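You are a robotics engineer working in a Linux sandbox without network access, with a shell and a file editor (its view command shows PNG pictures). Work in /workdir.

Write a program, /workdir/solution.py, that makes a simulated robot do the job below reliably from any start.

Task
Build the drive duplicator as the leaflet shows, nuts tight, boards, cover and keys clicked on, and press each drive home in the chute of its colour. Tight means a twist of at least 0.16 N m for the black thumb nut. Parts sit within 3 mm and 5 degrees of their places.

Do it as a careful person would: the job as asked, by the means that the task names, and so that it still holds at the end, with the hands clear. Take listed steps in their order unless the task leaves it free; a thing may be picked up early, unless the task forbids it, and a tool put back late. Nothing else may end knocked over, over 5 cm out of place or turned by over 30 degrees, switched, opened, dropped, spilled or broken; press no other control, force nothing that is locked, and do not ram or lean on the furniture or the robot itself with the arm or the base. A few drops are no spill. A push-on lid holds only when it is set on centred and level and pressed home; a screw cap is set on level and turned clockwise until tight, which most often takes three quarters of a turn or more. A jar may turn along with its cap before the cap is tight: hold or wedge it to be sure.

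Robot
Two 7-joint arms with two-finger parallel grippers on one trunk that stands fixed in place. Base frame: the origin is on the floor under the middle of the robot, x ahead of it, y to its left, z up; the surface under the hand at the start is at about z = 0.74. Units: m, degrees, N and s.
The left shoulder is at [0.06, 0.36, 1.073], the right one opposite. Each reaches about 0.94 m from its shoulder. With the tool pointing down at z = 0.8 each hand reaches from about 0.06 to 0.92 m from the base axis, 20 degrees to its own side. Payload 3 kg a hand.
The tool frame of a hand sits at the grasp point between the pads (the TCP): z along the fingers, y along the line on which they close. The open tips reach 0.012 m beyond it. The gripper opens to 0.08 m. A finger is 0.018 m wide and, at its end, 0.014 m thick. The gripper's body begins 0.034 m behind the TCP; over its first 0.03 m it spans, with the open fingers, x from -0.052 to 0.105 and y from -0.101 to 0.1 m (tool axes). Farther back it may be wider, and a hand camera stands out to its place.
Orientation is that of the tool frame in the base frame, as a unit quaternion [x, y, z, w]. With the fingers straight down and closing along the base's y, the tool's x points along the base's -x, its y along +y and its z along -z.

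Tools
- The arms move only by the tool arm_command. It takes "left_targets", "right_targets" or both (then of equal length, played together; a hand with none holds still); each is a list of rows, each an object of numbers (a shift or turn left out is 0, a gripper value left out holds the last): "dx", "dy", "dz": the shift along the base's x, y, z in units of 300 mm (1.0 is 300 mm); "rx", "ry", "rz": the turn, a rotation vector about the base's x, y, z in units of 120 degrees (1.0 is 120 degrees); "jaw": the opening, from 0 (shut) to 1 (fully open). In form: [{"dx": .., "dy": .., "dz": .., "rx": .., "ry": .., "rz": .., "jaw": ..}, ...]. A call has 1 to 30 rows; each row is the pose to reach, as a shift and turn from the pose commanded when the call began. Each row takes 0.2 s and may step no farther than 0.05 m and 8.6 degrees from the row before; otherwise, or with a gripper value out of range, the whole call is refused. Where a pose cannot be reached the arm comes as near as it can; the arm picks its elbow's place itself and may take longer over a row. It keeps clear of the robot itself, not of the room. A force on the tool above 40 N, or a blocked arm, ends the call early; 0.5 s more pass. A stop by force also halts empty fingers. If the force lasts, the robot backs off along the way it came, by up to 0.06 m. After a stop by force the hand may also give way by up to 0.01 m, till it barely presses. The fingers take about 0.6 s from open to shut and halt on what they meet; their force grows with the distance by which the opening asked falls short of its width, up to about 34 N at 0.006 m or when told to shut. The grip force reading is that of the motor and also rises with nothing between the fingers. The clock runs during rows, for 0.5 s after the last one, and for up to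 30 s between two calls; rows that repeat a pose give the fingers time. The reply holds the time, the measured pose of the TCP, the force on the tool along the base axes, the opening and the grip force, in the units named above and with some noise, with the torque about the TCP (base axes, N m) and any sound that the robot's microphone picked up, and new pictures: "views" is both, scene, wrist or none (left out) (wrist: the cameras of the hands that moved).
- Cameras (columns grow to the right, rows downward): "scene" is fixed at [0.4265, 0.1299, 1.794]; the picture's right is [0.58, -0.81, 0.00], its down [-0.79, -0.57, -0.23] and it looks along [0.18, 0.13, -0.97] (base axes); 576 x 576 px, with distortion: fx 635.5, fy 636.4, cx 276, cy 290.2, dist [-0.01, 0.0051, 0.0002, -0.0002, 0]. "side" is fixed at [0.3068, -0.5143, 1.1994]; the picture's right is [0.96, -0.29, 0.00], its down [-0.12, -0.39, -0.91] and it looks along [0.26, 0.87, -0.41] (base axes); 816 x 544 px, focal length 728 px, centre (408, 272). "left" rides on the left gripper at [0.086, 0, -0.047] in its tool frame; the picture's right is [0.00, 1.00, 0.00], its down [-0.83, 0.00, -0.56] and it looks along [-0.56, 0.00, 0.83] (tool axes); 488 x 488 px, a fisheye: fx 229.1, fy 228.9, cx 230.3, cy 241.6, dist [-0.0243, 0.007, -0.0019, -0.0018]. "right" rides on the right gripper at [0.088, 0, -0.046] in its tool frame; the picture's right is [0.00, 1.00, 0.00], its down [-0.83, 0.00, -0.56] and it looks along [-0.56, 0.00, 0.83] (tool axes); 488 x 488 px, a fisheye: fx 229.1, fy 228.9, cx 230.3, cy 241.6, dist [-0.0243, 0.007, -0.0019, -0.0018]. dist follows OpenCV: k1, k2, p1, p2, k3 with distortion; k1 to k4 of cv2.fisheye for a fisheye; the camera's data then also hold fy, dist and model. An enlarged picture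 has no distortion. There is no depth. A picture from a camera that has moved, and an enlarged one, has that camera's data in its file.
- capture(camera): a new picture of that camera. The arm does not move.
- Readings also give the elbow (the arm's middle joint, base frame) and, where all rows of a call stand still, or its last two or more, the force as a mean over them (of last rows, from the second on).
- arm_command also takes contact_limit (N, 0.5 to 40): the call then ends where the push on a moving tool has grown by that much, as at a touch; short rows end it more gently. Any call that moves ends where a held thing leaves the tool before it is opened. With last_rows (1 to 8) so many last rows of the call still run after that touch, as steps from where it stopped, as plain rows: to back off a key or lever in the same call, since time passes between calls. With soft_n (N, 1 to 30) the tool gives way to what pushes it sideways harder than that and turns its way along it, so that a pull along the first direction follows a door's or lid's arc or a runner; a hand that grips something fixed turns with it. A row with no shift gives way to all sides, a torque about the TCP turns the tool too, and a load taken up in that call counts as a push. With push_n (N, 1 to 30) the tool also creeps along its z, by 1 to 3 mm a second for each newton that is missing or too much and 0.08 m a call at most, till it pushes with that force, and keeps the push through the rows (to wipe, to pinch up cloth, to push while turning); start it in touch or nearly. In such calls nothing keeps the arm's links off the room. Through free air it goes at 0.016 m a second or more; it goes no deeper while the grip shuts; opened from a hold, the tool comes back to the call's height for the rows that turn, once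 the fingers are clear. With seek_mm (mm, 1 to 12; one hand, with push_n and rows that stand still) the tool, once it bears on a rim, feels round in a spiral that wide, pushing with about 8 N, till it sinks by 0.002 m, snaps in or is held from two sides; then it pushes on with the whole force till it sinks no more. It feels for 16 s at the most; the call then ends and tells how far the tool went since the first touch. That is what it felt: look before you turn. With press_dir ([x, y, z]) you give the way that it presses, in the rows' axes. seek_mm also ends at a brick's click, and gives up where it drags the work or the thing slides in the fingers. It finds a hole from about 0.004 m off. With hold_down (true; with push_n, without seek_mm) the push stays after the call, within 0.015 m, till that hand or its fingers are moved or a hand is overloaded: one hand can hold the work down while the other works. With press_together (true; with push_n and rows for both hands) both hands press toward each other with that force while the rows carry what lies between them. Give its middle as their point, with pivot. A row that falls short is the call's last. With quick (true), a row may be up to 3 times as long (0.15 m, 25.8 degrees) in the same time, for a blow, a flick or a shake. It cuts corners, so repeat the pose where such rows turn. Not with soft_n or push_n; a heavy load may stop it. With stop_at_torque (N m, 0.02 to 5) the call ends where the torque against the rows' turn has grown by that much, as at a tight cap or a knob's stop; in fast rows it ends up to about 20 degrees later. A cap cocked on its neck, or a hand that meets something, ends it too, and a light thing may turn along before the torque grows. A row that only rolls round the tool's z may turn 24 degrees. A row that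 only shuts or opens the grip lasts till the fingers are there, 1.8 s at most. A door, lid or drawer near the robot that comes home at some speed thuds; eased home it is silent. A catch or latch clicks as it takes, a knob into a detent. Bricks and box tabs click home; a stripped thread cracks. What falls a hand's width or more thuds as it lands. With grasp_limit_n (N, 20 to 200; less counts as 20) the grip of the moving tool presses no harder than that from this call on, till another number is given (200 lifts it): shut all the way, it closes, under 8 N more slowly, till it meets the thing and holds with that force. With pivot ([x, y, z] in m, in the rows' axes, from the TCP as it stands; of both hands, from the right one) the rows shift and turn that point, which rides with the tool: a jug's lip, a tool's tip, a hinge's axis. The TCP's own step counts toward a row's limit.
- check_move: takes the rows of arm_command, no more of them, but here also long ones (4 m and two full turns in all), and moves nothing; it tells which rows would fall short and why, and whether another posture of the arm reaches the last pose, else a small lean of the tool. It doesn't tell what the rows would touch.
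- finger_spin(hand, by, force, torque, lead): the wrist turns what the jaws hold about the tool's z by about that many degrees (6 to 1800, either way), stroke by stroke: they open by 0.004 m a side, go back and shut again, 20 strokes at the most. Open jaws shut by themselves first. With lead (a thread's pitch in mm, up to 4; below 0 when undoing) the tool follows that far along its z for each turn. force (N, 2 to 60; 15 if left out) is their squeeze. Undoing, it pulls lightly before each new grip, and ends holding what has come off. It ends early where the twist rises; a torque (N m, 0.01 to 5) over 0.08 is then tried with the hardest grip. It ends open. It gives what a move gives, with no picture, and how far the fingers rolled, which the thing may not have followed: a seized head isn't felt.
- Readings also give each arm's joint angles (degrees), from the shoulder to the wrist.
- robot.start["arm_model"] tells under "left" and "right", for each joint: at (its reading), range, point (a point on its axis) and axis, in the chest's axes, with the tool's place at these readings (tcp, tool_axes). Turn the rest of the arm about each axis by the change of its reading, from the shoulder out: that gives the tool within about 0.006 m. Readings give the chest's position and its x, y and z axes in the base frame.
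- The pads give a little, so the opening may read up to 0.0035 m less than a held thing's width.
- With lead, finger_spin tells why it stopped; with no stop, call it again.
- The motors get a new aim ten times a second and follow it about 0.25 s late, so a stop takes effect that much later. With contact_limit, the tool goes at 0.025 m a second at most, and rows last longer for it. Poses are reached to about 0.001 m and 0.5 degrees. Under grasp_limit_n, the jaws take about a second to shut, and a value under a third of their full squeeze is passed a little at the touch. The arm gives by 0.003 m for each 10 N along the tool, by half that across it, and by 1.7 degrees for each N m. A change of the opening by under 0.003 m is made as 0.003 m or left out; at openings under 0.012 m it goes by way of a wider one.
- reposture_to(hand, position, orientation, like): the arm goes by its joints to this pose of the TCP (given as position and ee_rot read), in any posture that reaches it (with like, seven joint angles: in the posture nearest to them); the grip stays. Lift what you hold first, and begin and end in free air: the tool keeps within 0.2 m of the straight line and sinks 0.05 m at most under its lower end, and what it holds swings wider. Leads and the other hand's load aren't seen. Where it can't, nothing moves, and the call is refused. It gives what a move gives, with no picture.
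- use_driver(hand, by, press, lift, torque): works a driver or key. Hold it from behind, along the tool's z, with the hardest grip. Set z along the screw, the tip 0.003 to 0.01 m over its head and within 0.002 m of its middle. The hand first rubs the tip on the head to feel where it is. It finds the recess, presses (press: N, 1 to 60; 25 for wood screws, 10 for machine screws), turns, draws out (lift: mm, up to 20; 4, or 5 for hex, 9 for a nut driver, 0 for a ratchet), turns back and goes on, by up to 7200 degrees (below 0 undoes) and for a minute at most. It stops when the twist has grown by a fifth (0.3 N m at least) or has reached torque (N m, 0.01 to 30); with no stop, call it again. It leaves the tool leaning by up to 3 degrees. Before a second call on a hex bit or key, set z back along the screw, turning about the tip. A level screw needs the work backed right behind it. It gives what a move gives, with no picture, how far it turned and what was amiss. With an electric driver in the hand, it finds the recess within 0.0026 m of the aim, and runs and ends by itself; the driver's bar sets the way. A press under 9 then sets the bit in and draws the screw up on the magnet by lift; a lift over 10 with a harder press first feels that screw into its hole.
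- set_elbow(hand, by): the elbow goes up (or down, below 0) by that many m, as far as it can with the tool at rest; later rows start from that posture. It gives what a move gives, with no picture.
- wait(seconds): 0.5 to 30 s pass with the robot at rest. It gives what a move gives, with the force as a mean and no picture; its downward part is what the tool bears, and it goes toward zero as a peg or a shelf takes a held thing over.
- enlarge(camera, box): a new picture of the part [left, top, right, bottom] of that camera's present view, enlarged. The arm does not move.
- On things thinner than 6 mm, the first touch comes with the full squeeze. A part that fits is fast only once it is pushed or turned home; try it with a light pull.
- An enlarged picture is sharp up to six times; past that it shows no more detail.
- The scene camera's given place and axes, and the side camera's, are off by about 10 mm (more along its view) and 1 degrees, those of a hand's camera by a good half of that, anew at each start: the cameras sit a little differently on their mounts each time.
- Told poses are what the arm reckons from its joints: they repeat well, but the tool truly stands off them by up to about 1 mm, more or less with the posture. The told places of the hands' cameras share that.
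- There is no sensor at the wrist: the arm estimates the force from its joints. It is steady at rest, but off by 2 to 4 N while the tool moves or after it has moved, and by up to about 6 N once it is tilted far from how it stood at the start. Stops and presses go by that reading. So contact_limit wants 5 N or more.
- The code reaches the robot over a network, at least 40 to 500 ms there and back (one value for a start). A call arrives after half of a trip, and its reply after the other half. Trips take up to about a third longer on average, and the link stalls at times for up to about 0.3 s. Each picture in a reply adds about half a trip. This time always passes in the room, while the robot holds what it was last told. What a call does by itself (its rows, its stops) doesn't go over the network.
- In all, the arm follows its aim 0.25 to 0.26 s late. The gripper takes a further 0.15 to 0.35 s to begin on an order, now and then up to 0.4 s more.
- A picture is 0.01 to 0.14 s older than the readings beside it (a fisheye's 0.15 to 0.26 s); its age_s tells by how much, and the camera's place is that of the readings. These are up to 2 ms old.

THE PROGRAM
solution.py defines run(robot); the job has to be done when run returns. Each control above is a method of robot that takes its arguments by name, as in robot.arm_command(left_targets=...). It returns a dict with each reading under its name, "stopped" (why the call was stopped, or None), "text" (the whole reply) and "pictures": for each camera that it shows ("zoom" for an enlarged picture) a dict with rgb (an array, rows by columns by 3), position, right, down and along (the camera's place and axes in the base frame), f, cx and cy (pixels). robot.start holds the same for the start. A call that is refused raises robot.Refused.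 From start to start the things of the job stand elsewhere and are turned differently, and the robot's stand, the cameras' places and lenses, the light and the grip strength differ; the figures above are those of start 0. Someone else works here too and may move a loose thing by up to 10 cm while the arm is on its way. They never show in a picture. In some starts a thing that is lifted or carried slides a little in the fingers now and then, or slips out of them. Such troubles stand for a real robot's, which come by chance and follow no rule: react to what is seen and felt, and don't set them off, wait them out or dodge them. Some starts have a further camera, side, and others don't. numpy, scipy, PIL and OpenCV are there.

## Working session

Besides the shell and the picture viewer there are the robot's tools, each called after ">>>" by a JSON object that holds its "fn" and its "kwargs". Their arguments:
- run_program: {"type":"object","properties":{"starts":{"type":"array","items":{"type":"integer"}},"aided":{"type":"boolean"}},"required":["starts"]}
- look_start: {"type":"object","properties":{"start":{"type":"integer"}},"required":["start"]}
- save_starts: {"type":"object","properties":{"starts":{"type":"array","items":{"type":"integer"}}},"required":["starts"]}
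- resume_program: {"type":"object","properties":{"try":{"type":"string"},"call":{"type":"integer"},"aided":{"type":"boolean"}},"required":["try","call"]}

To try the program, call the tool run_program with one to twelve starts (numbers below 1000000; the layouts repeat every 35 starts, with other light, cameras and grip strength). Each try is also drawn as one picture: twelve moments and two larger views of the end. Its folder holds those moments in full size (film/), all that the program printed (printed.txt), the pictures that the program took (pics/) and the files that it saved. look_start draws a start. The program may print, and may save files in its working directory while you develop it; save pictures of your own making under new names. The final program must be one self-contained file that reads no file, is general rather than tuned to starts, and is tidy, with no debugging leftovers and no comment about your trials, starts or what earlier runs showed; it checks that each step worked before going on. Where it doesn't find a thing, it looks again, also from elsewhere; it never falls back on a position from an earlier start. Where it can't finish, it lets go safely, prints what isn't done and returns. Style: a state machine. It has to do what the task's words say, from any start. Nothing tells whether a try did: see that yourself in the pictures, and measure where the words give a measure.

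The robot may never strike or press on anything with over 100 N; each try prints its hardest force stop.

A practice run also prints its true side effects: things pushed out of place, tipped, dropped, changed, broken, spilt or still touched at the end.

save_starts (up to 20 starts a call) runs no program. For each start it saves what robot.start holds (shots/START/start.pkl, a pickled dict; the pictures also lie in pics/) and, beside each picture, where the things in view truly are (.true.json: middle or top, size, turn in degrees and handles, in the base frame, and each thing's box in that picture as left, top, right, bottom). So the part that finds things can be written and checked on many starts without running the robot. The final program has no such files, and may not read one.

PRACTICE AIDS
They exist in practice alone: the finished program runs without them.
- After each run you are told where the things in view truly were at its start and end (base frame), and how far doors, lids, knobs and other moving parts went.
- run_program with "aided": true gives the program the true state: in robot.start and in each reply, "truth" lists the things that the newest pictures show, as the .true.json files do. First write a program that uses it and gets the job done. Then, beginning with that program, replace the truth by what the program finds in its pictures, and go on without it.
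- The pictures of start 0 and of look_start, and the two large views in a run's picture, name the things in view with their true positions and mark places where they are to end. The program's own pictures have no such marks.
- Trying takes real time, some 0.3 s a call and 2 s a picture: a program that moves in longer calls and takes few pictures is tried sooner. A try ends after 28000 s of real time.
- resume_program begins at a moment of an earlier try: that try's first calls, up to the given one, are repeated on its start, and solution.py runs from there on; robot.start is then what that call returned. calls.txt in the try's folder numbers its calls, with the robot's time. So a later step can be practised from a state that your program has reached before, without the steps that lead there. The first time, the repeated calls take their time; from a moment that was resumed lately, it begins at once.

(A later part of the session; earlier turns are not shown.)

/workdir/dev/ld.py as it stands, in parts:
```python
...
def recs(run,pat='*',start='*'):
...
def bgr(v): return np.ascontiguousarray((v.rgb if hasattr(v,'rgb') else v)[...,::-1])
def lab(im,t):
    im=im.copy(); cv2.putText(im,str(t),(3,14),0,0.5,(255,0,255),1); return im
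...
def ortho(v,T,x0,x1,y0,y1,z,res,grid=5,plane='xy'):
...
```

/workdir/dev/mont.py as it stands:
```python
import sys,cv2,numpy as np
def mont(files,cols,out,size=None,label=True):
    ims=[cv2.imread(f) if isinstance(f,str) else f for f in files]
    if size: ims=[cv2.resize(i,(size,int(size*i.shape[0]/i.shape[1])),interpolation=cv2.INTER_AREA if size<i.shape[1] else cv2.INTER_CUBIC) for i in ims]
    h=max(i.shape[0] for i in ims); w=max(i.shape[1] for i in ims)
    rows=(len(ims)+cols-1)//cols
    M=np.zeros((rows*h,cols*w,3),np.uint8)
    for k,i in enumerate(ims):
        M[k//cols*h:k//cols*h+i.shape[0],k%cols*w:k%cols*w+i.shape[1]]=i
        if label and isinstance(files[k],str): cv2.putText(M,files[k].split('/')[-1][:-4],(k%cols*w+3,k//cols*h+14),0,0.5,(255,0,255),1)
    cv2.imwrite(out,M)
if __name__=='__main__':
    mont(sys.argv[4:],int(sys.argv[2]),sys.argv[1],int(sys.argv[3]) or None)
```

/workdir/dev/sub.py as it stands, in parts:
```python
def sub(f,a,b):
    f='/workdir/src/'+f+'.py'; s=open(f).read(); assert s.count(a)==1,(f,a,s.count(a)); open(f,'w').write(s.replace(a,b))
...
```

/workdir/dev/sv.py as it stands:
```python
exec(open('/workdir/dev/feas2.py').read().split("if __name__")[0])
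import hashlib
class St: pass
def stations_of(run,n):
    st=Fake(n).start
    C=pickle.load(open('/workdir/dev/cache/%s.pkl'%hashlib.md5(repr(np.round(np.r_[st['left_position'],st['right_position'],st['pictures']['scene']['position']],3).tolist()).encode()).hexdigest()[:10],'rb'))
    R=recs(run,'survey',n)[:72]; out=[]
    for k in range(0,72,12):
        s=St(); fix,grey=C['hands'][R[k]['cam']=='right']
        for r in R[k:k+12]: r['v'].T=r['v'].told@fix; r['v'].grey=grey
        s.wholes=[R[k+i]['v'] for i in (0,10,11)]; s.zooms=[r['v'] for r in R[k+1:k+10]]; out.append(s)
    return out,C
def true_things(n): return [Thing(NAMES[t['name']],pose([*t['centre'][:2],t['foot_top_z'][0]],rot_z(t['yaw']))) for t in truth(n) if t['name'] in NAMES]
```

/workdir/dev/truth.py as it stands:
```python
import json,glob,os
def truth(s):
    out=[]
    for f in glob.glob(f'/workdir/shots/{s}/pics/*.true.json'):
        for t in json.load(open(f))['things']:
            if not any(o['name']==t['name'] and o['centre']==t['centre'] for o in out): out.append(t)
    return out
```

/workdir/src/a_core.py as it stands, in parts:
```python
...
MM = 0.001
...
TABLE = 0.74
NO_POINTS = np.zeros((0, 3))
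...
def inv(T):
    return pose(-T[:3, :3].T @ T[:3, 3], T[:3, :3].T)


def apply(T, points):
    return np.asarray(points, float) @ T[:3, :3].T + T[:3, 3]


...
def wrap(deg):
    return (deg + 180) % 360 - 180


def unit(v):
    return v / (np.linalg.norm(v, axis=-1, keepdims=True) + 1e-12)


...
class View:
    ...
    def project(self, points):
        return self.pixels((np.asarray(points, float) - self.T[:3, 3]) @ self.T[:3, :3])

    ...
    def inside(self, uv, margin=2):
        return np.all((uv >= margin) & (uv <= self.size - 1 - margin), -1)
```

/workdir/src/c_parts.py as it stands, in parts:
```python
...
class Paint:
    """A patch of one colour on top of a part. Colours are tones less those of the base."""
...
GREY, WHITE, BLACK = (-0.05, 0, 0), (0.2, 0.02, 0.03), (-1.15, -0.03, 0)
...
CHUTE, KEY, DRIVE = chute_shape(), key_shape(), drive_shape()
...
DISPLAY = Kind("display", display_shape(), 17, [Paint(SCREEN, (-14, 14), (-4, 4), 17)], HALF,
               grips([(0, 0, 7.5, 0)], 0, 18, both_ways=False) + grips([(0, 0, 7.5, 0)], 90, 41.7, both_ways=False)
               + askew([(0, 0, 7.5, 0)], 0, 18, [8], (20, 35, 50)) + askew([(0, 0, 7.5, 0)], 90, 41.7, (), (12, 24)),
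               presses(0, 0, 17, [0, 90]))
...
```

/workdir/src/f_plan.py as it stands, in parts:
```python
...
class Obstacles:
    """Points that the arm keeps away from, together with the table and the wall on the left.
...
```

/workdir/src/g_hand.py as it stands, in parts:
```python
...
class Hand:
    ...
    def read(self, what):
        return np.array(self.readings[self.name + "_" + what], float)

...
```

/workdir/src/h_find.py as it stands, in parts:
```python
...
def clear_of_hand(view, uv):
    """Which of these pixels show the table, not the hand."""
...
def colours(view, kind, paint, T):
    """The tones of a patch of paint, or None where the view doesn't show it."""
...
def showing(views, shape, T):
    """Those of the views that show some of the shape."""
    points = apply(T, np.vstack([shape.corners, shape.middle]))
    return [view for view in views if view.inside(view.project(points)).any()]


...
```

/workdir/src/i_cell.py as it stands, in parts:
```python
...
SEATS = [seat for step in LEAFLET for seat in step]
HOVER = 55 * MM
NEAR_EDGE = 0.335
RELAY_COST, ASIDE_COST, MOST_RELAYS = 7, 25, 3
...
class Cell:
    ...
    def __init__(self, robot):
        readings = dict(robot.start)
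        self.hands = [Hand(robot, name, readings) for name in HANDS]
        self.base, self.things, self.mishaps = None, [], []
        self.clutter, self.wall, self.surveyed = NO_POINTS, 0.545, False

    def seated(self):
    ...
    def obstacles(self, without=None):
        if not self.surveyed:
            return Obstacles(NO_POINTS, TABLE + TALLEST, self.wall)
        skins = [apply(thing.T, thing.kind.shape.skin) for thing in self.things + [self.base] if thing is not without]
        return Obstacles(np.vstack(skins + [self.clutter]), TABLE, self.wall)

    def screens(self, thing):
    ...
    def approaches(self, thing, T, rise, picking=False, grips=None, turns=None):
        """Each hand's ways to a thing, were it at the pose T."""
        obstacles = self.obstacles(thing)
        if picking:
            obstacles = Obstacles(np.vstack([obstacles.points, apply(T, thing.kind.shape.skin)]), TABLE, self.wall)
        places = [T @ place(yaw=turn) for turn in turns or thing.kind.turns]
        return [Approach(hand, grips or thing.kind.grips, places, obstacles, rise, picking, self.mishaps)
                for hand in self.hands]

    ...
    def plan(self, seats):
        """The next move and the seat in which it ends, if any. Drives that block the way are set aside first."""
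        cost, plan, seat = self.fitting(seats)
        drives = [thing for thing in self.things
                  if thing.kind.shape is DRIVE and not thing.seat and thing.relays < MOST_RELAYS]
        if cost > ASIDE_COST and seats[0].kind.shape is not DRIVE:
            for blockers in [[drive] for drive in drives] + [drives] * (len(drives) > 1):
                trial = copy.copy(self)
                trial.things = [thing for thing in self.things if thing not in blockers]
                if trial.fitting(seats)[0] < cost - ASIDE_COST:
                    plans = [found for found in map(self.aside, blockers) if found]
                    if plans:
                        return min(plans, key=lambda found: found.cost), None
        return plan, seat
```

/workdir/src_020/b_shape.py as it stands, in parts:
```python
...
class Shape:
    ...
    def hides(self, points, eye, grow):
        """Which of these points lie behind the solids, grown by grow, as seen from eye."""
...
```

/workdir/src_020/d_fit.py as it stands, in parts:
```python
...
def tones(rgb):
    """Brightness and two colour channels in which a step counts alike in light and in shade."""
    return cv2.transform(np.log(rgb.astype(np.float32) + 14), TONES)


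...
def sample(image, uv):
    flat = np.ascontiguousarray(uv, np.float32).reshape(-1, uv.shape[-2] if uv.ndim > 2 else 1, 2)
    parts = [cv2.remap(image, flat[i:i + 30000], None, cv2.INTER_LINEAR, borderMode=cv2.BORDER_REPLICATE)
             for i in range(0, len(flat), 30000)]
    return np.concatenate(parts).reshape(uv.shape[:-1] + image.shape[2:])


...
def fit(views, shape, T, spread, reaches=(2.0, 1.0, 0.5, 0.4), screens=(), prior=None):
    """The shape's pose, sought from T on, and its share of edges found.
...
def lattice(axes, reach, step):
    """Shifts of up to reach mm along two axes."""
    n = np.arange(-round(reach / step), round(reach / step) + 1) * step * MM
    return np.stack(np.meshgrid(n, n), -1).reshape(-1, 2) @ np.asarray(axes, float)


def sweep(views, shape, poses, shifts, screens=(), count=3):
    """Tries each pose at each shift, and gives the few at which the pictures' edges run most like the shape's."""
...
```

```bash
cd /workdir && cat dev/sub.py && python3 - <<'EOF'
exec(open('/workdir/dev/sub.py').read())
sub('i_cell','''        self.clutter, self.wall, self.surveyed = NO_POINTS, 0.545, False
''','''        self.clutter, self.wall, self.slack, self.surveyed = NO_POINTS, 0.545, 0.0, False
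''')
sub('i_cell','''        return Obstacles(np.vstack(skins + [self.clutter]), TABLE, self.wall)
''','''        return Obstacles(np.vstack(skins + [self.clutter]), TABLE, self.wall, self.slack)
''')
sub('i_cell','''            obstacles = Obstacles(np.vstack([obstacles.points, apply(T, thing.kind.shape.skin)]), TABLE, self.wall)
''','''            points = np.vstack([obstacles.points, apply(T, thing.kind.shape.skin)])
            obstacles = Obstacles(points, TABLE, self.wall, self.slack)
''')
sub('i_cell','''                        return min(plans, key=lambda found: found.cost), None
        return plan, seat
''','''                        return min(plans, key=lambda found: found.cost), None
        if not plan and not self.slack:
            trial = copy.copy(self)
            trial.slack = SLACK
            return trial.plan(seats)
        return plan, seat
''')
sub('i_cell','''        """The next move and the seat in which it ends, if any. Drives that block the way are set aside first."""
''','''        """The next move and the seat in which it ends, if any.

        Drives that block the way are set aside first. Where room is too short even so, the margins are cut."""
''')
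sub('i_cell','''HOVER = 55 * MM
''','''HOVER, SLACK = 55 * MM, 5 * MM
''')
EOF
(OMP_NUM_THREADS=1 timeout 550 python3 dev/feas2.py v 17 > /tmp/f17.txt 2>&1 &) ; OMP_NUM_THREADS=1 timeout 550 python3 dev/feas2.py v 27 > /tmp/f27.txt 2>&1; sleep 20; cat /tmp/f17.txt /tmp/f27.txt | cut -c1-200
```

```text
def sub(f,a,b):
    f='/workdir/src/'+f+'.py'; s=open(f).read(); assert s.count(a)==1,(f,a,s.count(a)); open(f,'w').write(s.replace(a,b))
def between(f,a,b,new):
    f='/workdir/src/'+f+'.py'; s=open(f).read(); assert s.count(a)==1,(f,a,s.count(a)); i=s.index(a); j=s.index(b,i); open(f,'w').write(s[:i]+new+s[j:])
   survey off red key [ 162.378 -227.697   -0.092] -12.000197856493584
connector board -> front connector board left 1.2 [ 2.  0. 15.] [-0.21  0.   -0.98] False 0.026000000000000002 1.5s
connector board -> rear connector board left 1.5 [ 0.  0. 14.] [ 0.  0. -1.] False 0.026000000000000002 0.4s
orange chute -> orange chute left 0.3 [ 0.  0. 48.] [ 0.  0. -1.] False 0.035 0.7s
teal chute -> teal chute left 3.1 [-53.  -2.  49.] [ 0.    0.14 -0.99] False 0.004 0.4s
clamp bar -> left clamp bar left 2.0 [ 0.  0. 19.] [ 0.  0. -1.] False 0.064 1.6s
clamp bar -> right clamp bar left 4.1 [ 5.  0. 21.] [-0.41  0.   -0.91] False 0.064 0.4s
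thumb nut -> left thumb nut left 0.3 [ 0.  0. 14.] [ 0.  0. -1.] False 0.0235 2.3s
teal drive -> spot left 2.5 [ -6.   0. 140.] [ 0.5   0.   -0.87] False 0.026000000000000002 5.0s
thumb nut -> spot right 11.4 [ 7.  0. 16.] [-0.54  0.   -0.84] False 0.0235 3.0s
thumb nut -> right thumb nut right 0.3 [ 0.  0. 14.] [ 0.  0. -1.] False 0.0235 0.8s
switch board -> switch board left 4.0 [26. -2. 28.] [ 0.    0.21 -0.98] False 0.0526 0.7s
display -> display right 1.0 [ 0.  0. 20.] [ 0.  0. -1.] False 0.018000000000000002 0.5s
cover -> spot left 15.0 [ 0.  0. 16.] [ 0.  0. -1.] False 0.039 9.0s
cover -> cover left 7.7 [68.  0. 16.] [-0.5   0.   -0.87] False 0.039 1.3s
yellow key -> yellow key left 0.7 [ 0.  0. 14.] [ 0.  0. -1.] False 0.015 2.9s
white key -> white key left 0.8 [ 0.  0. 14.] [ 0.  0. -1.] False 0.015 1.4s
    pick red key [1.009 0.285] yaw -0 far [0.953, 1.148] n 0 ok 0
    put red key [0.6   0.147] yaw -90 far [0.581, 0.741] n 754 ok 235
       left links 60 hand 7 [ 0.  0. 14.] w15 [ 0. -0. -1.] [('orange chute', 4), ('cover', 7)]
       left links 60 hand 7 [ 0.  0. 14.] w15 [ 0. -0. -1.] [('orange chute', 3), ('cover', 7)]
teal drive -> teal drive left 0.3 [  0.   0. 138.] [ 0.  0. -1.] False 0.026000000000000002 0.5s
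orange drive -> orange drive right 2.5 [  2.  -0. 139.] [-0.17  0.   -0.98] False 0.026000000000000002 0.3s
17 base [0.65 0.17] -90 wall 0.60 * ~teal_drive:2 ~thumb_nut:11 ~cover:15 cover:8 FAIL:red_key
connector board -> front connector board right 1.2 [ 2. -0. 15.] [-0.21  0.   -0.98] False 0.026000000000000002 1.2s
connector board -> rear connector board left 1.9 [-2.  0. 15.] [ 0.21 -0.   -0.98] False 0.026000000000000002 0.3s
orange chute -> orange chute left 0.3 [ 0.  0. 48.] [ 0.  0. -1.] False 0.035 0.6s
teal chute -> teal chute left 2.4 [-53.   0.  48.] [ 0.  0. -1.] False 0.004 0.4s
clamp bar -> left clamp bar left 2.0 [ 0.  0. 19.] [ 0.  0. -1.] False 0.064 1.7s
clamp bar -> right clamp bar left 2.0 [ 0.  0. 19.] [ 0.  0. -1.] False 0.064 0.5s
thumb nut -> right thumb nut right 0.3 [ 0.  0. 14.] [ 0.  0. -1.] False 0.0235 2.1s
orange drive -> spot right 0.6 [  0.   0. 138.] [ 0.  0. -1.] False 0.026000000000000002 5.5s
teal drive -> spot right 0.3 [  0.   0. 138.] [ 0.  0. -1.] False 0.026000000000000002 4.2s
thumb nut -> spot right 11.9 [ 6.  0. 16.] [-0.5   0.   -0.87] False 0.0235 2.5s
thumb nut -> spot right 8.8 [-2.  0. 15.] [ 0.14  0.   -0.99] False 0.0235 2.2s
thumb nut -> left thumb nut left 1.4 [ 0.  0. 14.] [ 0.  0. -1.] False 0.0235 0.6s
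switch board -> switch board left 4.8 [26.  0. 27.] [ 0.  0. -1.] False 0.0526 0.7s
display -> display right 1.0 [ 0.  0. 20.] [ 0.  0. -1.] False 0.018000000000000002 0.6s
cover -> cover left 7.9 [68.  0. 16.] [-0.5   0.   -0.87] False 0.039 0.8s
white key -> white key left 0.7 [ 0.  0. 14.] [ 0.  0. -1.] False 0.015 2.4s
yellow key -> yellow key left 1.1 [-2.  0. 15.] [ 0.21  0.   -0.98] False 0.015 1.4s
red key -> spot left 25.0 [-5.  0. 16.] [ 0.41  0.   -0.91] True 0.015 3.4s
red key -> red key right 1.0 [-2.  0. 15.] [ 0.21  0.   -0.98] False 0.015 2.3s
orange drive -> orange drive left 0.6 [  2.   0. 139.] [-0.17  0.   -0.98] False 0.026000000000000002 0.5s
teal drive -> teal drive right 3.1 [  2.  -0. 139.] [-0.17  0.   -0.98] False 0.026000000000000002 0.3s
27 base [0.63 0.17] -95 wall 0.59 * ~orange_drive:1 ~teal_drive:0 ~thumb_nut:12 ~thumb_nut:9 cover:8 ~red_key:25/8
```

```bash
cd /workdir && cat dev/t44.py && ls runs | tr '\n' ' ' && python3 - <<'EOF'
exec(open('/workdir/dev/truth.py').read())
import numpy as np
m=[]
for n in range(35):
    for t in truth(n):
        c=np.array(t['centre'][:2]); d=min(np.linalg.norm(c-(0.06,s*0.36)) for s in (1,-1)); m.append((round(d,3),n,t['name']))
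print(sorted(m)[-8:])
EOF
for d in runs/02[1-3]_*; do echo -n "$d $(ls $d | grep -c survey); "; done
```

```text
exec(open('/workdir/dev/sv.py').read())
ims=[]
for n,kinds in ((17,[WHITE_KEY,RED_KEY,YELLOW_KEY]),(20,[DISPLAY])):
    S,C=stations_of(23,n); sets=[s.zooms for s in S]; TT=true_things(n)
    found=sorted(search(sets,kinds,*CORNERS),key=lambda s:-s[0])
    for sc,k,T in found[:9]: print(n,'%.2f'%sc,k.name,T[:3,3],any(t.kind is k and alike(k,t.T,T,8*MM,10) for t in TT))
    k=kinds[len(kinds)//2]; t=[t for t in TT if t.kind is k][0]
    print('true',appraise(sets,k,t.T)[0])
    f=[T for sc,kk,T in found if kk is k and not alike(k,t.T,T,8*MM,10)][0]
    for T in (t.T,f):
      row=[]
      for views in sorted(sets,key=lambda views: np.linalg.norm(views[0].T[:3,3]-T[:3,3]))[:3]:
        vs=[v for v in views if v.inside(v.project(T[None,:3,3]),20).all()]
        if vs:
            v=vs[0]; u=np.clip(v.project(T[None,:3,3])[0].astype(int),100,v.size-100); row.append(cv2.resize(draw(v,[(k.shape,T)])[u[1]-100:u[1]+100,u[0]-100:u[0]+100],(200,200)))
        else: row.append(np.zeros((200,200,3),np.uint8))
      ims.append(np.hstack(row))
cv2.imwrite('v/a.png',np.vstack([np.hstack(ims[:2]),np.hstack(ims[2:])]))
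003_start1 004_start1 005_start1 006_start1 007_start22 008_start14 008_start15 008_start22 009_start14 010_start0 011_start0 011_start33 011_start5 012_start0 013_start0 013_start1 013_start10 013_start12 013_start15 013_start22 013_start26 013_start31 013_start33 013_start4 014_start15 014_start22 015_start0 015_start1 015_start12 015_start15 015_start22 015_start26 015_start31 015_start4 016_start1 017_start0 017_start1 018_start0 018_start1 019_start0 019_start1 019_start2 019_start3 019_start4 019_start5 019_start6 020_start1 020_start3 020_start6 021_start0 021_start2 021_start3 021_start4 021_start5 021_start7 021_start8 022_start10 022_start11 022_start12 022_start13 022_start14 022_start15 022_start9 023_start13 023_start15 023_start17 023_start20 023_start22 023_start23 023_start27 024_start1 024_start13 024_start22 024_start6 [(np.float64(0.864), 17, 'clamp bar'), (np.float64(0.87), 30, 'teal drive chute'), (np.float64(0.878), 31, 'clamp bar'), (np.float64(0.879), 10, 'teal drive chute'), (np.float64(0.879), 27, 'black thumb nut'), (np.float64(0.88), 20, 'black thumb nut'), (np.float64(0.883), 17, 'black thumb nut'), (np.float64(0.902), 10, 'source drive')]
runs/021_start0 0; runs/021_start2 0; runs/021_start3 0; runs/021_start4 0; runs/021_start5 0; runs/021_start7 0; runs/021_start8 0; runs/022_start10 109; runs/022_start11 103; runs/022_start12 104; runs/022_start13 106; runs/022_start14 112; runs/022_start15 114; runs/022_start9 107; runs/023_start13 0; runs/023_start15 0; runs/023_start17 105; runs/023_start20 106; runs/023_start22 104; runs/023_start23 110; runs/023_start27 101; 
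```

```bash
cd /workdir && cat > dev/t47.py <<'EOF'
exec(open('/workdir/dev/sv.py').read())
import os
CASES=[(22,n) for n in range(9,16)]+[(23,n) for n in (17,20,22,23,27)]
bez=Paint(GREY,(-16,16),7.75,17); bez2=Paint(GREY,(-16,16),-7.75,17)
for run,n in CASES:
    S,C=stations_of(run,n); sets=[s.zooms for s in S]; TT=true_things(n)
    t=[t for t in TT if t.kind is DISPLAY][0]
    out=[]
    for views in sorted(sets,key=lambda views: np.linalg.norm(views[0].T[:3,3]-t.T[:3,3]))[:2]:
        vs=showing(views,DISPLAY.shape,t.T)
        if not vs: continue
        rough,=sweep(vs,DISPLAY.shape,[t.T],lattice(np.eye(3)[:2],4,1)); T,s=fit(vs,DISPLAY.shape,rough,(3,3,.7,.3,.3,3),(1.5,1,.7))
        for p in (bez,bez2,DISPLAY.paints[0]):
            c=[colours(v,DISPLAY,p,T) for v in vs]; c=[x for x in c if x is not None]
            if c: out.append(np.median(np.vstack(c),0).round(2))
    print(n,*out)
EOF
OMP_NUM_THREADS=1 python3 dev/t47.py
```

```text
9 [-0.85 -0.17 -0.23] [-0.7  -0.22 -0.27] [-0.35 -0.07  0.12] [-0.59 -0.31 -0.38] [-0.56 -0.3  -0.36] [-0.05 -0.05  0.11]
10 [-0.64 -0.23 -0.33] [-0.63 -0.24 -0.32] [-0.22 -0.06  0.11] [-0.87 -0.21 -0.32] [-0.87 -0.25 -0.37] [-0.36 -0.08  0.12]
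11 [-0.72 -0.31 -0.4 ] [-0.73 -0.26 -0.38] [-0.23 -0.07  0.11] [-0.79 -0.3  -0.41] [-0.76 -0.21 -0.31] [-0.25 -0.08  0.11]
12 [-0.61 -0.36 -0.4 ] [-0.58 -0.29 -0.34] [-0.09 -0.05  0.1 ] [-0.68 -0.33 -0.36] [-0.68 -0.33 -0.36] [-0.17 -0.05  0.09]
13 [-0.74 -0.24 -0.33] [-0.69 -0.24 -0.31] [-0.32 -0.06  0.1 ] [-1.01 -0.15 -0.32] [-1.01 -0.25 -0.39] [-0.49 -0.09  0.11]
14 [-0.58 -0.35 -0.4 ] [-0.59 -0.31 -0.37] [-0.07 -0.06  0.09] [-0.75 -0.19 -0.24] [-0.86 -0.28 -0.38] [-0.33 -0.08  0.09]
15 [-0.99 -0.17 -0.25] [-1.02 -0.27 -0.35] [-0.52 -0.09  0.11] [-1.23 -0.11 -0.24] [-1.2  -0.15 -0.35] [-0.77 -0.09  0.11]
17 [-0.33 -0.16 -0.19] [-0.39 -0.17 -0.22] [ 0.01 -0.04  0.09] [-0.14 -0.12 -0.16] [-0.13 -0.14 -0.19] [ 0.12 -0.03  0.09]
20 [-0.77 -0.16 -0.23] [-0.9  -0.25 -0.38] [-0.38 -0.08  0.11] [-0.76 -0.18 -0.23] [-0.79 -0.27 -0.37] [-0.3  -0.07  0.12]
22 [-0.65 -0.25 -0.32] [-0.66 -0.33 -0.39] [-0.13 -0.05  0.1 ] [-0.76 -0.24 -0.33] [-0.74 -0.31 -0.38] [-0.21 -0.07  0.1 ]
23 [-0.74 -0.3  -0.36] [-0.72 -0.29 -0.34] [-0.29 -0.06  0.09] [-0.83 -0.3  -0.34] [-0.86 -0.37 -0.41] [-0.32 -0.06  0.08]
27 [-0.42 -0.28 -0.31] [-0.46 -0.24 -0.28] [-0.   -0.03  0.08] [-0.25 -0.19 -0.22] [-0.25 -0.17 -0.2 ] [ 0.06 -0.04  0.1 ]
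```

```bash
cd /workdir && cat > dev/t48.py <<'EOF'
exec(open('/workdir/dev/sv.py').read())
CASES=[(22,n) for n in (9,10,12,15)]+[(23,n) for n in (17,20,23,27)]
rows=[]
for run,n in CASES:
    S,C=stations_of(run,n); TT=true_things(n); row=[]
    for t in [t for t in TT if t.kind.shape is DRIVE]:
        for side in (-1,1):
            P=apply(t.T,np.array([(x,13*side,z) for x in (-40,40) for z in (60,140)])*MM)
            best=None
            for s in S:
                v=s.wholes[0]; e=unit(apply(inv(t.T),v.T[:3,3])-np.array([0,0,0.11]))[1]*side
                if v.inside(v.project(P)).all() and clear_of_hand(v,v.project(P)).all() and (best is None or e>best[0]): best=(e,v)
            im=lab(ortho(best[1],t.T,-55,55,20,150,13*side,1.0,0,'xz'),'%d %s%.2f'%(n,'LB'[side>0],best[0])) if best else np.zeros((130,110,3),np.uint8)
            row.append(im)
    rows.append(np.hstack(row))
cv2.imwrite('v/a.png',np.vstack([np.hstack(rows[i:i+2]) for i in range(0,8,2)]))
EOF
OMP_NUM_THREADS=1 python3 dev/t48.py
```

```text
(no output)
```

View /workdir/v/a.png

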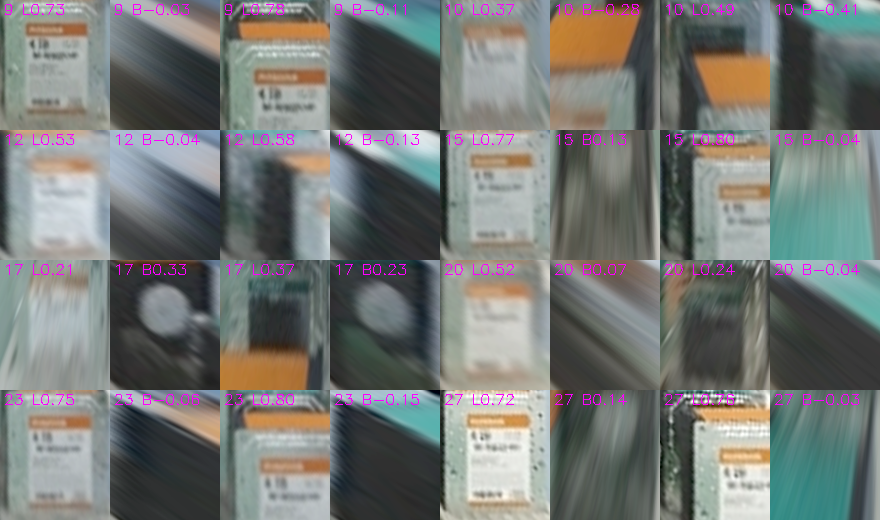

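```bash
cd /workdir && cat > dev/t49.py <<'EOF'
exec(open('/workdir/dev/sv.py').read())
CASES=[(22,n) for n in range(9,16)]+[(23,n) for n in (17,20,22,23,27)]
print([(round(wrap(a['yaw']-b['yaw'])),round(a['yaw'])) for a,b in ([t for t in truth(n) if t['name'] in('source drive','target drive')] for n in range(35))])
for run,n in CASES:
    S,C=stations_of(run,n); TT=true_things(n); D=[t for t in TT if t.kind.shape is DRIVE]
    for t in D:
        o=[d for d in D if d is not t][0]; out=[]
        for side in (-1,1):
            L=np.array([(x,(12.5 if side>0 else -13),z) for x in np.linspace(-42,42,15) for z in np.linspace(100,138,8)])*MM
            P=apply(t.T,L)
            for s in S:
                eye=s.wholes[0].T[:3,3]; e=unit(apply(inv(t.T),eye)-np.array([0,0.013*side,0.13]))[1]*side
                if e<0.15: continue
                v=s.wholes[0]; uv=v.project(P)
                ok=clear_of_hand(v,uv)&~DRIVE.hides(apply(inv(o.T),P),apply(inv(o.T),eye),3*MM)
                if ok.sum()>20:
                    g=(tones(sample(v.rgb,uv[None,ok]))[0]-v.grey)[:,0]; out.append('%s%.1f:%.1f/%.1f'%('LB'[side>0],e,np.median(g),np.percentile(g,80)))
        print(n,t.kind.name[:4],*out)
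EOF
OMP_NUM_THREADS=1 python3 dev/t49.py
```

```text
[(0, -119), (0, -73), (0, -83), (0, -84), (0, -90), (0, -89), (0, -94), (0, -76), (0, -75), (0, -93), (0, -102), (0, -90), (0, -88), (0, -73), (0, -82), (0, -120), (0, -87), (0, -67), (0, -104), (0, -93), (0, -88), (0, -85), (0, -102), (0, -94), (0, -86), (0, -78), (0, -58), (0, -114), (0, -90), (0, -91), (0, -81), (0, -89), (0, -111), (0, -105), (0, -54)]
9 oran L0.5:-0.2/-0.0 L0.3:-0.2/0.0 L0.7:-0.3/-0.1
9 teal L0.6:-0.4/-0.2 L0.8:-0.8/-0.4 L0.2:-0.8/-0.1 L0.2:-1.1/-0.4
10 oran L0.8:-0.1/0.1 L0.6:-0.1/-0.1 L0.3:-0.1/-0.0 L0.4:-0.3/-0.2 L0.3:-0.3/-0.2
10 teal L0.4:-0.7/-0.4 L0.5:-0.9/-0.6 L0.4:-0.9/-0.6
11 oran L0.5:-0.1/0.2 L0.8:-0.3/-0.1 L0.2:-0.2/-0.2
11 teal L0.6:-0.4/-0.2 L0.8:-0.7/-0.2 L0.2:-0.8/-0.2 L0.4:-0.9/-0.6
12 oran L0.5:-0.3/-0.2 L0.8:-0.4/-0.2 L0.2:-0.3/-0.3
12 teal L0.6:-0.5/-0.3 L0.2:-0.7/-0.3 L0.4:-1.0/-0.7
13 oran L0.2:-0.3/-0.2 L0.6:-0.3/-0.2 B0.3:-1.4/-0.5 B0.3:-1.3/-0.4
13 teal L0.2:-0.7/-0.5 L0.7:-0.6/-0.5 B0.2:-1.2/-0.5
14 oran L0.5:-0.2/-0.1 L0.2:0.0/0.2
14 teal L0.4:-0.7/-0.6 L0.2:-0.4/-0.2 L0.4:-0.6/-0.2
15 oran L0.8:-0.1/-0.0 L0.6:-0.1/0.0 L0.3:0.0/0.0 L0.7:-0.3/-0.3 L0.2:-0.3/-0.3
15 teal L0.6:-0.4/-0.3 L0.4:-0.7/-0.5 L0.7:-0.8/-0.6 L0.3:-0.9/-0.5
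17 oran L0.2:-0.1/-0.0 L0.7:-0.3/0.0 L0.2:-0.0/0.1 B0.3:-1.3/-0.3
17 teal L0.3:-0.4/-0.2 L0.4:-0.7/-0.3 B0.2:-1.2/-0.4
20 oran L0.5:-0.2/0.0
20 teal L0.2:-0.7/-0.5
22 oran L0.7:0.1/0.2
22 teal L0.2:-0.5/-0.1 L0.2:-0.6/-0.4
23 oran L0.5:-0.4/-0.2 L0.4:-0.4/-0.2 L0.8:-0.2/-0.2
23 teal L0.6:-0.6/-0.3 L0.8:-0.6/-0.2 L0.2:-0.7/-0.5 L0.3:-0.8/-0.4
27 oran L0.7:0.2/0.3 L0.5:-0.0/0.0 L0.2:-0.2/-0.0 L0.7:-0.3/-0.2
27 teal L0.8:-0.3/-0.0 L0.3:-0.8/-0.7 L0.3:-0.8/-0.6
```

```bash
cd /workdir && cat > dev/t49.py <<'EOF'
exec(open('/workdir/dev/sv.py').read())
CASES=[(22,n) for n in range(9,16)]+[(23,n) for n in (17,20,22,23,27)]
for run,n in CASES:
    S,C=stations_of(run,n); TT=true_things(n); D=[t for t in TT if t.kind.shape is DRIVE]
    for t in D:
        o=[d for d in D if d is not t][0]; out=[]
        for side in (-1,1):
            L=np.array([(x,(12.5 if side>0 else -13),z) for x in (-42,-38,38,42) for z in range(90,138,4)])*MM
            P=apply(t.T,L); al=[]
            for s in S:
                eye=s.wholes[0].T[:3,3]; e=unit(apply(inv(t.T),eye)-np.array([0,0.013*side,0.13]))[1]*side
                if e<0.2: continue
                v=s.wholes[0]; uv=v.project(P)
                ok=clear_of_hand(v,uv)&~DRIVE.hides(apply(inv(o.T),P),apply(inv(o.T),eye),3*MM)
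                if ok.sum()>8:
                    g=(tones(sample(v.rgb,uv[None,ok]))[0]-v.grey)[:,0]; al+=list(g); out.append('%s%.1f:%.1f'%('LB'[side>0],e,np.median(g)))
            if al: out.append('= %.2f |'%np.median(al))
        print(n,t.kind.name[:4],*out)
EOF
OMP_NUM_THREADS=1 python3 dev/t49.py
```

```text
9 oran L0.5:-0.3 L0.3:-0.3 L0.7:-0.3 = -0.27 |
9 teal L0.6:-0.6 L0.2:-0.4 = -0.41 |
10 oran L0.8:-0.1 L0.6:-0.2 L0.3:-0.1 L0.8:-0.5 L0.4:-0.4 L0.3:-0.4 = -0.29 |
10 teal L0.4:-0.8 L0.5:-0.8 L0.4:-0.6 = -0.68 |
11 oran L0.5:-0.1 L0.8:-0.4 = -0.21 |
11 teal L0.6:-0.5 L0.2:-0.5 L0.4:-0.6 = -0.56 |
12 oran L0.5:-0.3 L0.8:-0.4 L0.2:-0.3 = -0.35 |
12 teal L0.6:-0.6 L0.2:-0.4 L0.4:-0.6 = -0.61 |
13 oran L0.6:-0.3 = -0.27 | B0.3:-1.6 B0.3:-1.4 = -1.45 |
13 teal L0.2:-0.7 = -0.72 | B0.2:-1.3 = -1.33 |
14 oran L0.5:-0.3 = -0.27 |
14 teal L0.4:-0.9 L0.4:-0.2 = -0.39 |
15 oran L0.8:-0.1 L0.6:-0.0 L0.3:0.0 L0.7:-0.3 = -0.09 |
15 teal L0.4:-0.7 L0.3:-0.7 = -0.74 |
17 oran L0.7:-0.3 = -0.30 | B0.3:-1.4 = -1.39 |
17 teal L0.3:-0.2 L0.4:-0.3 = -0.30 | B0.2:-1.3 = -1.28 |
20 oran L0.5:-0.2 L0.3:-0.2 = -0.17 |
20 teal L0.4:-1.1 L0.2:-0.3 = -0.44 |
22 oran L0.7:0.0 = 0.04 |
22 teal L0.6:-0.9 L0.2:-0.2 L0.2:-0.3 = -0.39 |
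23 oran L0.5:-0.5 L0.4:-0.4 L0.8:-0.3 = -0.40 |
23 teal L0.6:-0.7 L0.3:-0.4 = -0.41 |
27 oran L0.7:0.1 L0.5:-0.0 L0.2:-0.2 L0.7:-0.3 = -0.06 |
27 teal L0.8:-0.8 L0.3:-0.8 L0.3:-0.6 = -0.67 |
```

```bash
cd /workdir && for s in 6 13 22; do grep -E "@@|over pics|last survey" runs/024_start$s/log.txt | grep -A1 -E "tilt ([3-9]|[1-9][0-9])|z \[0\.7(4[4-9]|5)|last survey" | grep -v "^--" | grep -v "tilt 0" | cut -c1-150 | sed "s/^/$s /"; done; cat > dev/t50.py <<'EOF'
exec(open('/workdir/dev/ld.py').read())
ims=[]
for s in (6,13,22):
    for r in recs(24,'close',s):
        ims.append(lab(cv2.resize(bgr(r['v']),(150,150),interpolation=cv2.INTER_AREA),'%d:%d'%(s,r['n'])))
ims+=[ims[0]*0]*(-len(ims)%8)
cv2.imwrite('v/a.png',np.vstack([np.hstack(ims[i:i+8]) for i in range(0,len(ims),8)]))
EOF
python3 dev/t50.py
```

```text
6 @@ display h 84 tilt 38 centre [0.475, 0.229, 0.747] yaw 120.00 z [0.735, 0.76] went 52 pic 2
6    over pics from 4
6 @@ red key h 88 tilt 90 centre [0.374, 0.013, 0.747] yaw -4.00 z [0.737, 0.758] went 29 pic 19
6    over pics from 21
6 @@ clamp bar h 95 tilt 90 centre [0.578, -0.018, 0.75] yaw 164.00 z [0.74, 0.76] went 99 pic 39
6    over pics from 41
6 @@ orange chute h 81 tilt 6 centre [0.551, 0.393, 0.773] yaw 88.00 z [0.74, 0.807] went 45 pic 68
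6 @@ trouble orange chute no clear way was found for the left arm
6 @@ orange chute h 91 tilt 90 centre [0.511, 0.431, 0.757] yaw -82.00 z [0.74, 0.775] went 12 pic 72
6    over pics from 74
6    last survey from 84
13 @@ display h 58 tilt 38 centre [0.531, 0.123, 0.747] yaw 180.00 z [0.735, 0.76] went 40 pic 3
13    over pics from 5
13 @@ clamp bar h 65 tilt 90 centre [0.463, 0.189, 0.75] yaw -94.00 z [0.74, 0.76] went 71 pic 29
13    over pics from 31
13 @@ clamp bar h 67 tilt 180 centre [0.416, 0.319, 0.747] yaw -103.00 z [0.74, 0.755] went 51 pic 43
13    over pics from 45
13 @@ connector board h 107 tilt 162 centre [0.588, -0.005, 0.745] yaw -3.00 z [0.734, 0.755] went 55 pic 60
13    over pics from 62
13    last survey from 84
22 @@ display h 105 tilt 90 centre [0.5, -0.023, 0.757] yaw -177.00 z [0.748, 0.766] went 93 pic 1
22    over pics from 3
22 @@ red key h 57 tilt 90 centre [0.461, -0.077, 0.747] yaw -159.00 z [0.738, 0.756] went 117 pic 18
22    over pics from 20
22 @@ clamp bar h 106 tilt 90 centre [0.429, 0.266, 0.75] yaw 68.00 z [0.74, 0.76] went 54 pic 37
22    over pics from 39
22 @@ connector board h 107 tilt 79 centre [0.701, 0.181, 0.783] yaw 12.00 z [0.74, 0.826] went 71 pic 60
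22    over pics from 62
22    last survey from 81
```

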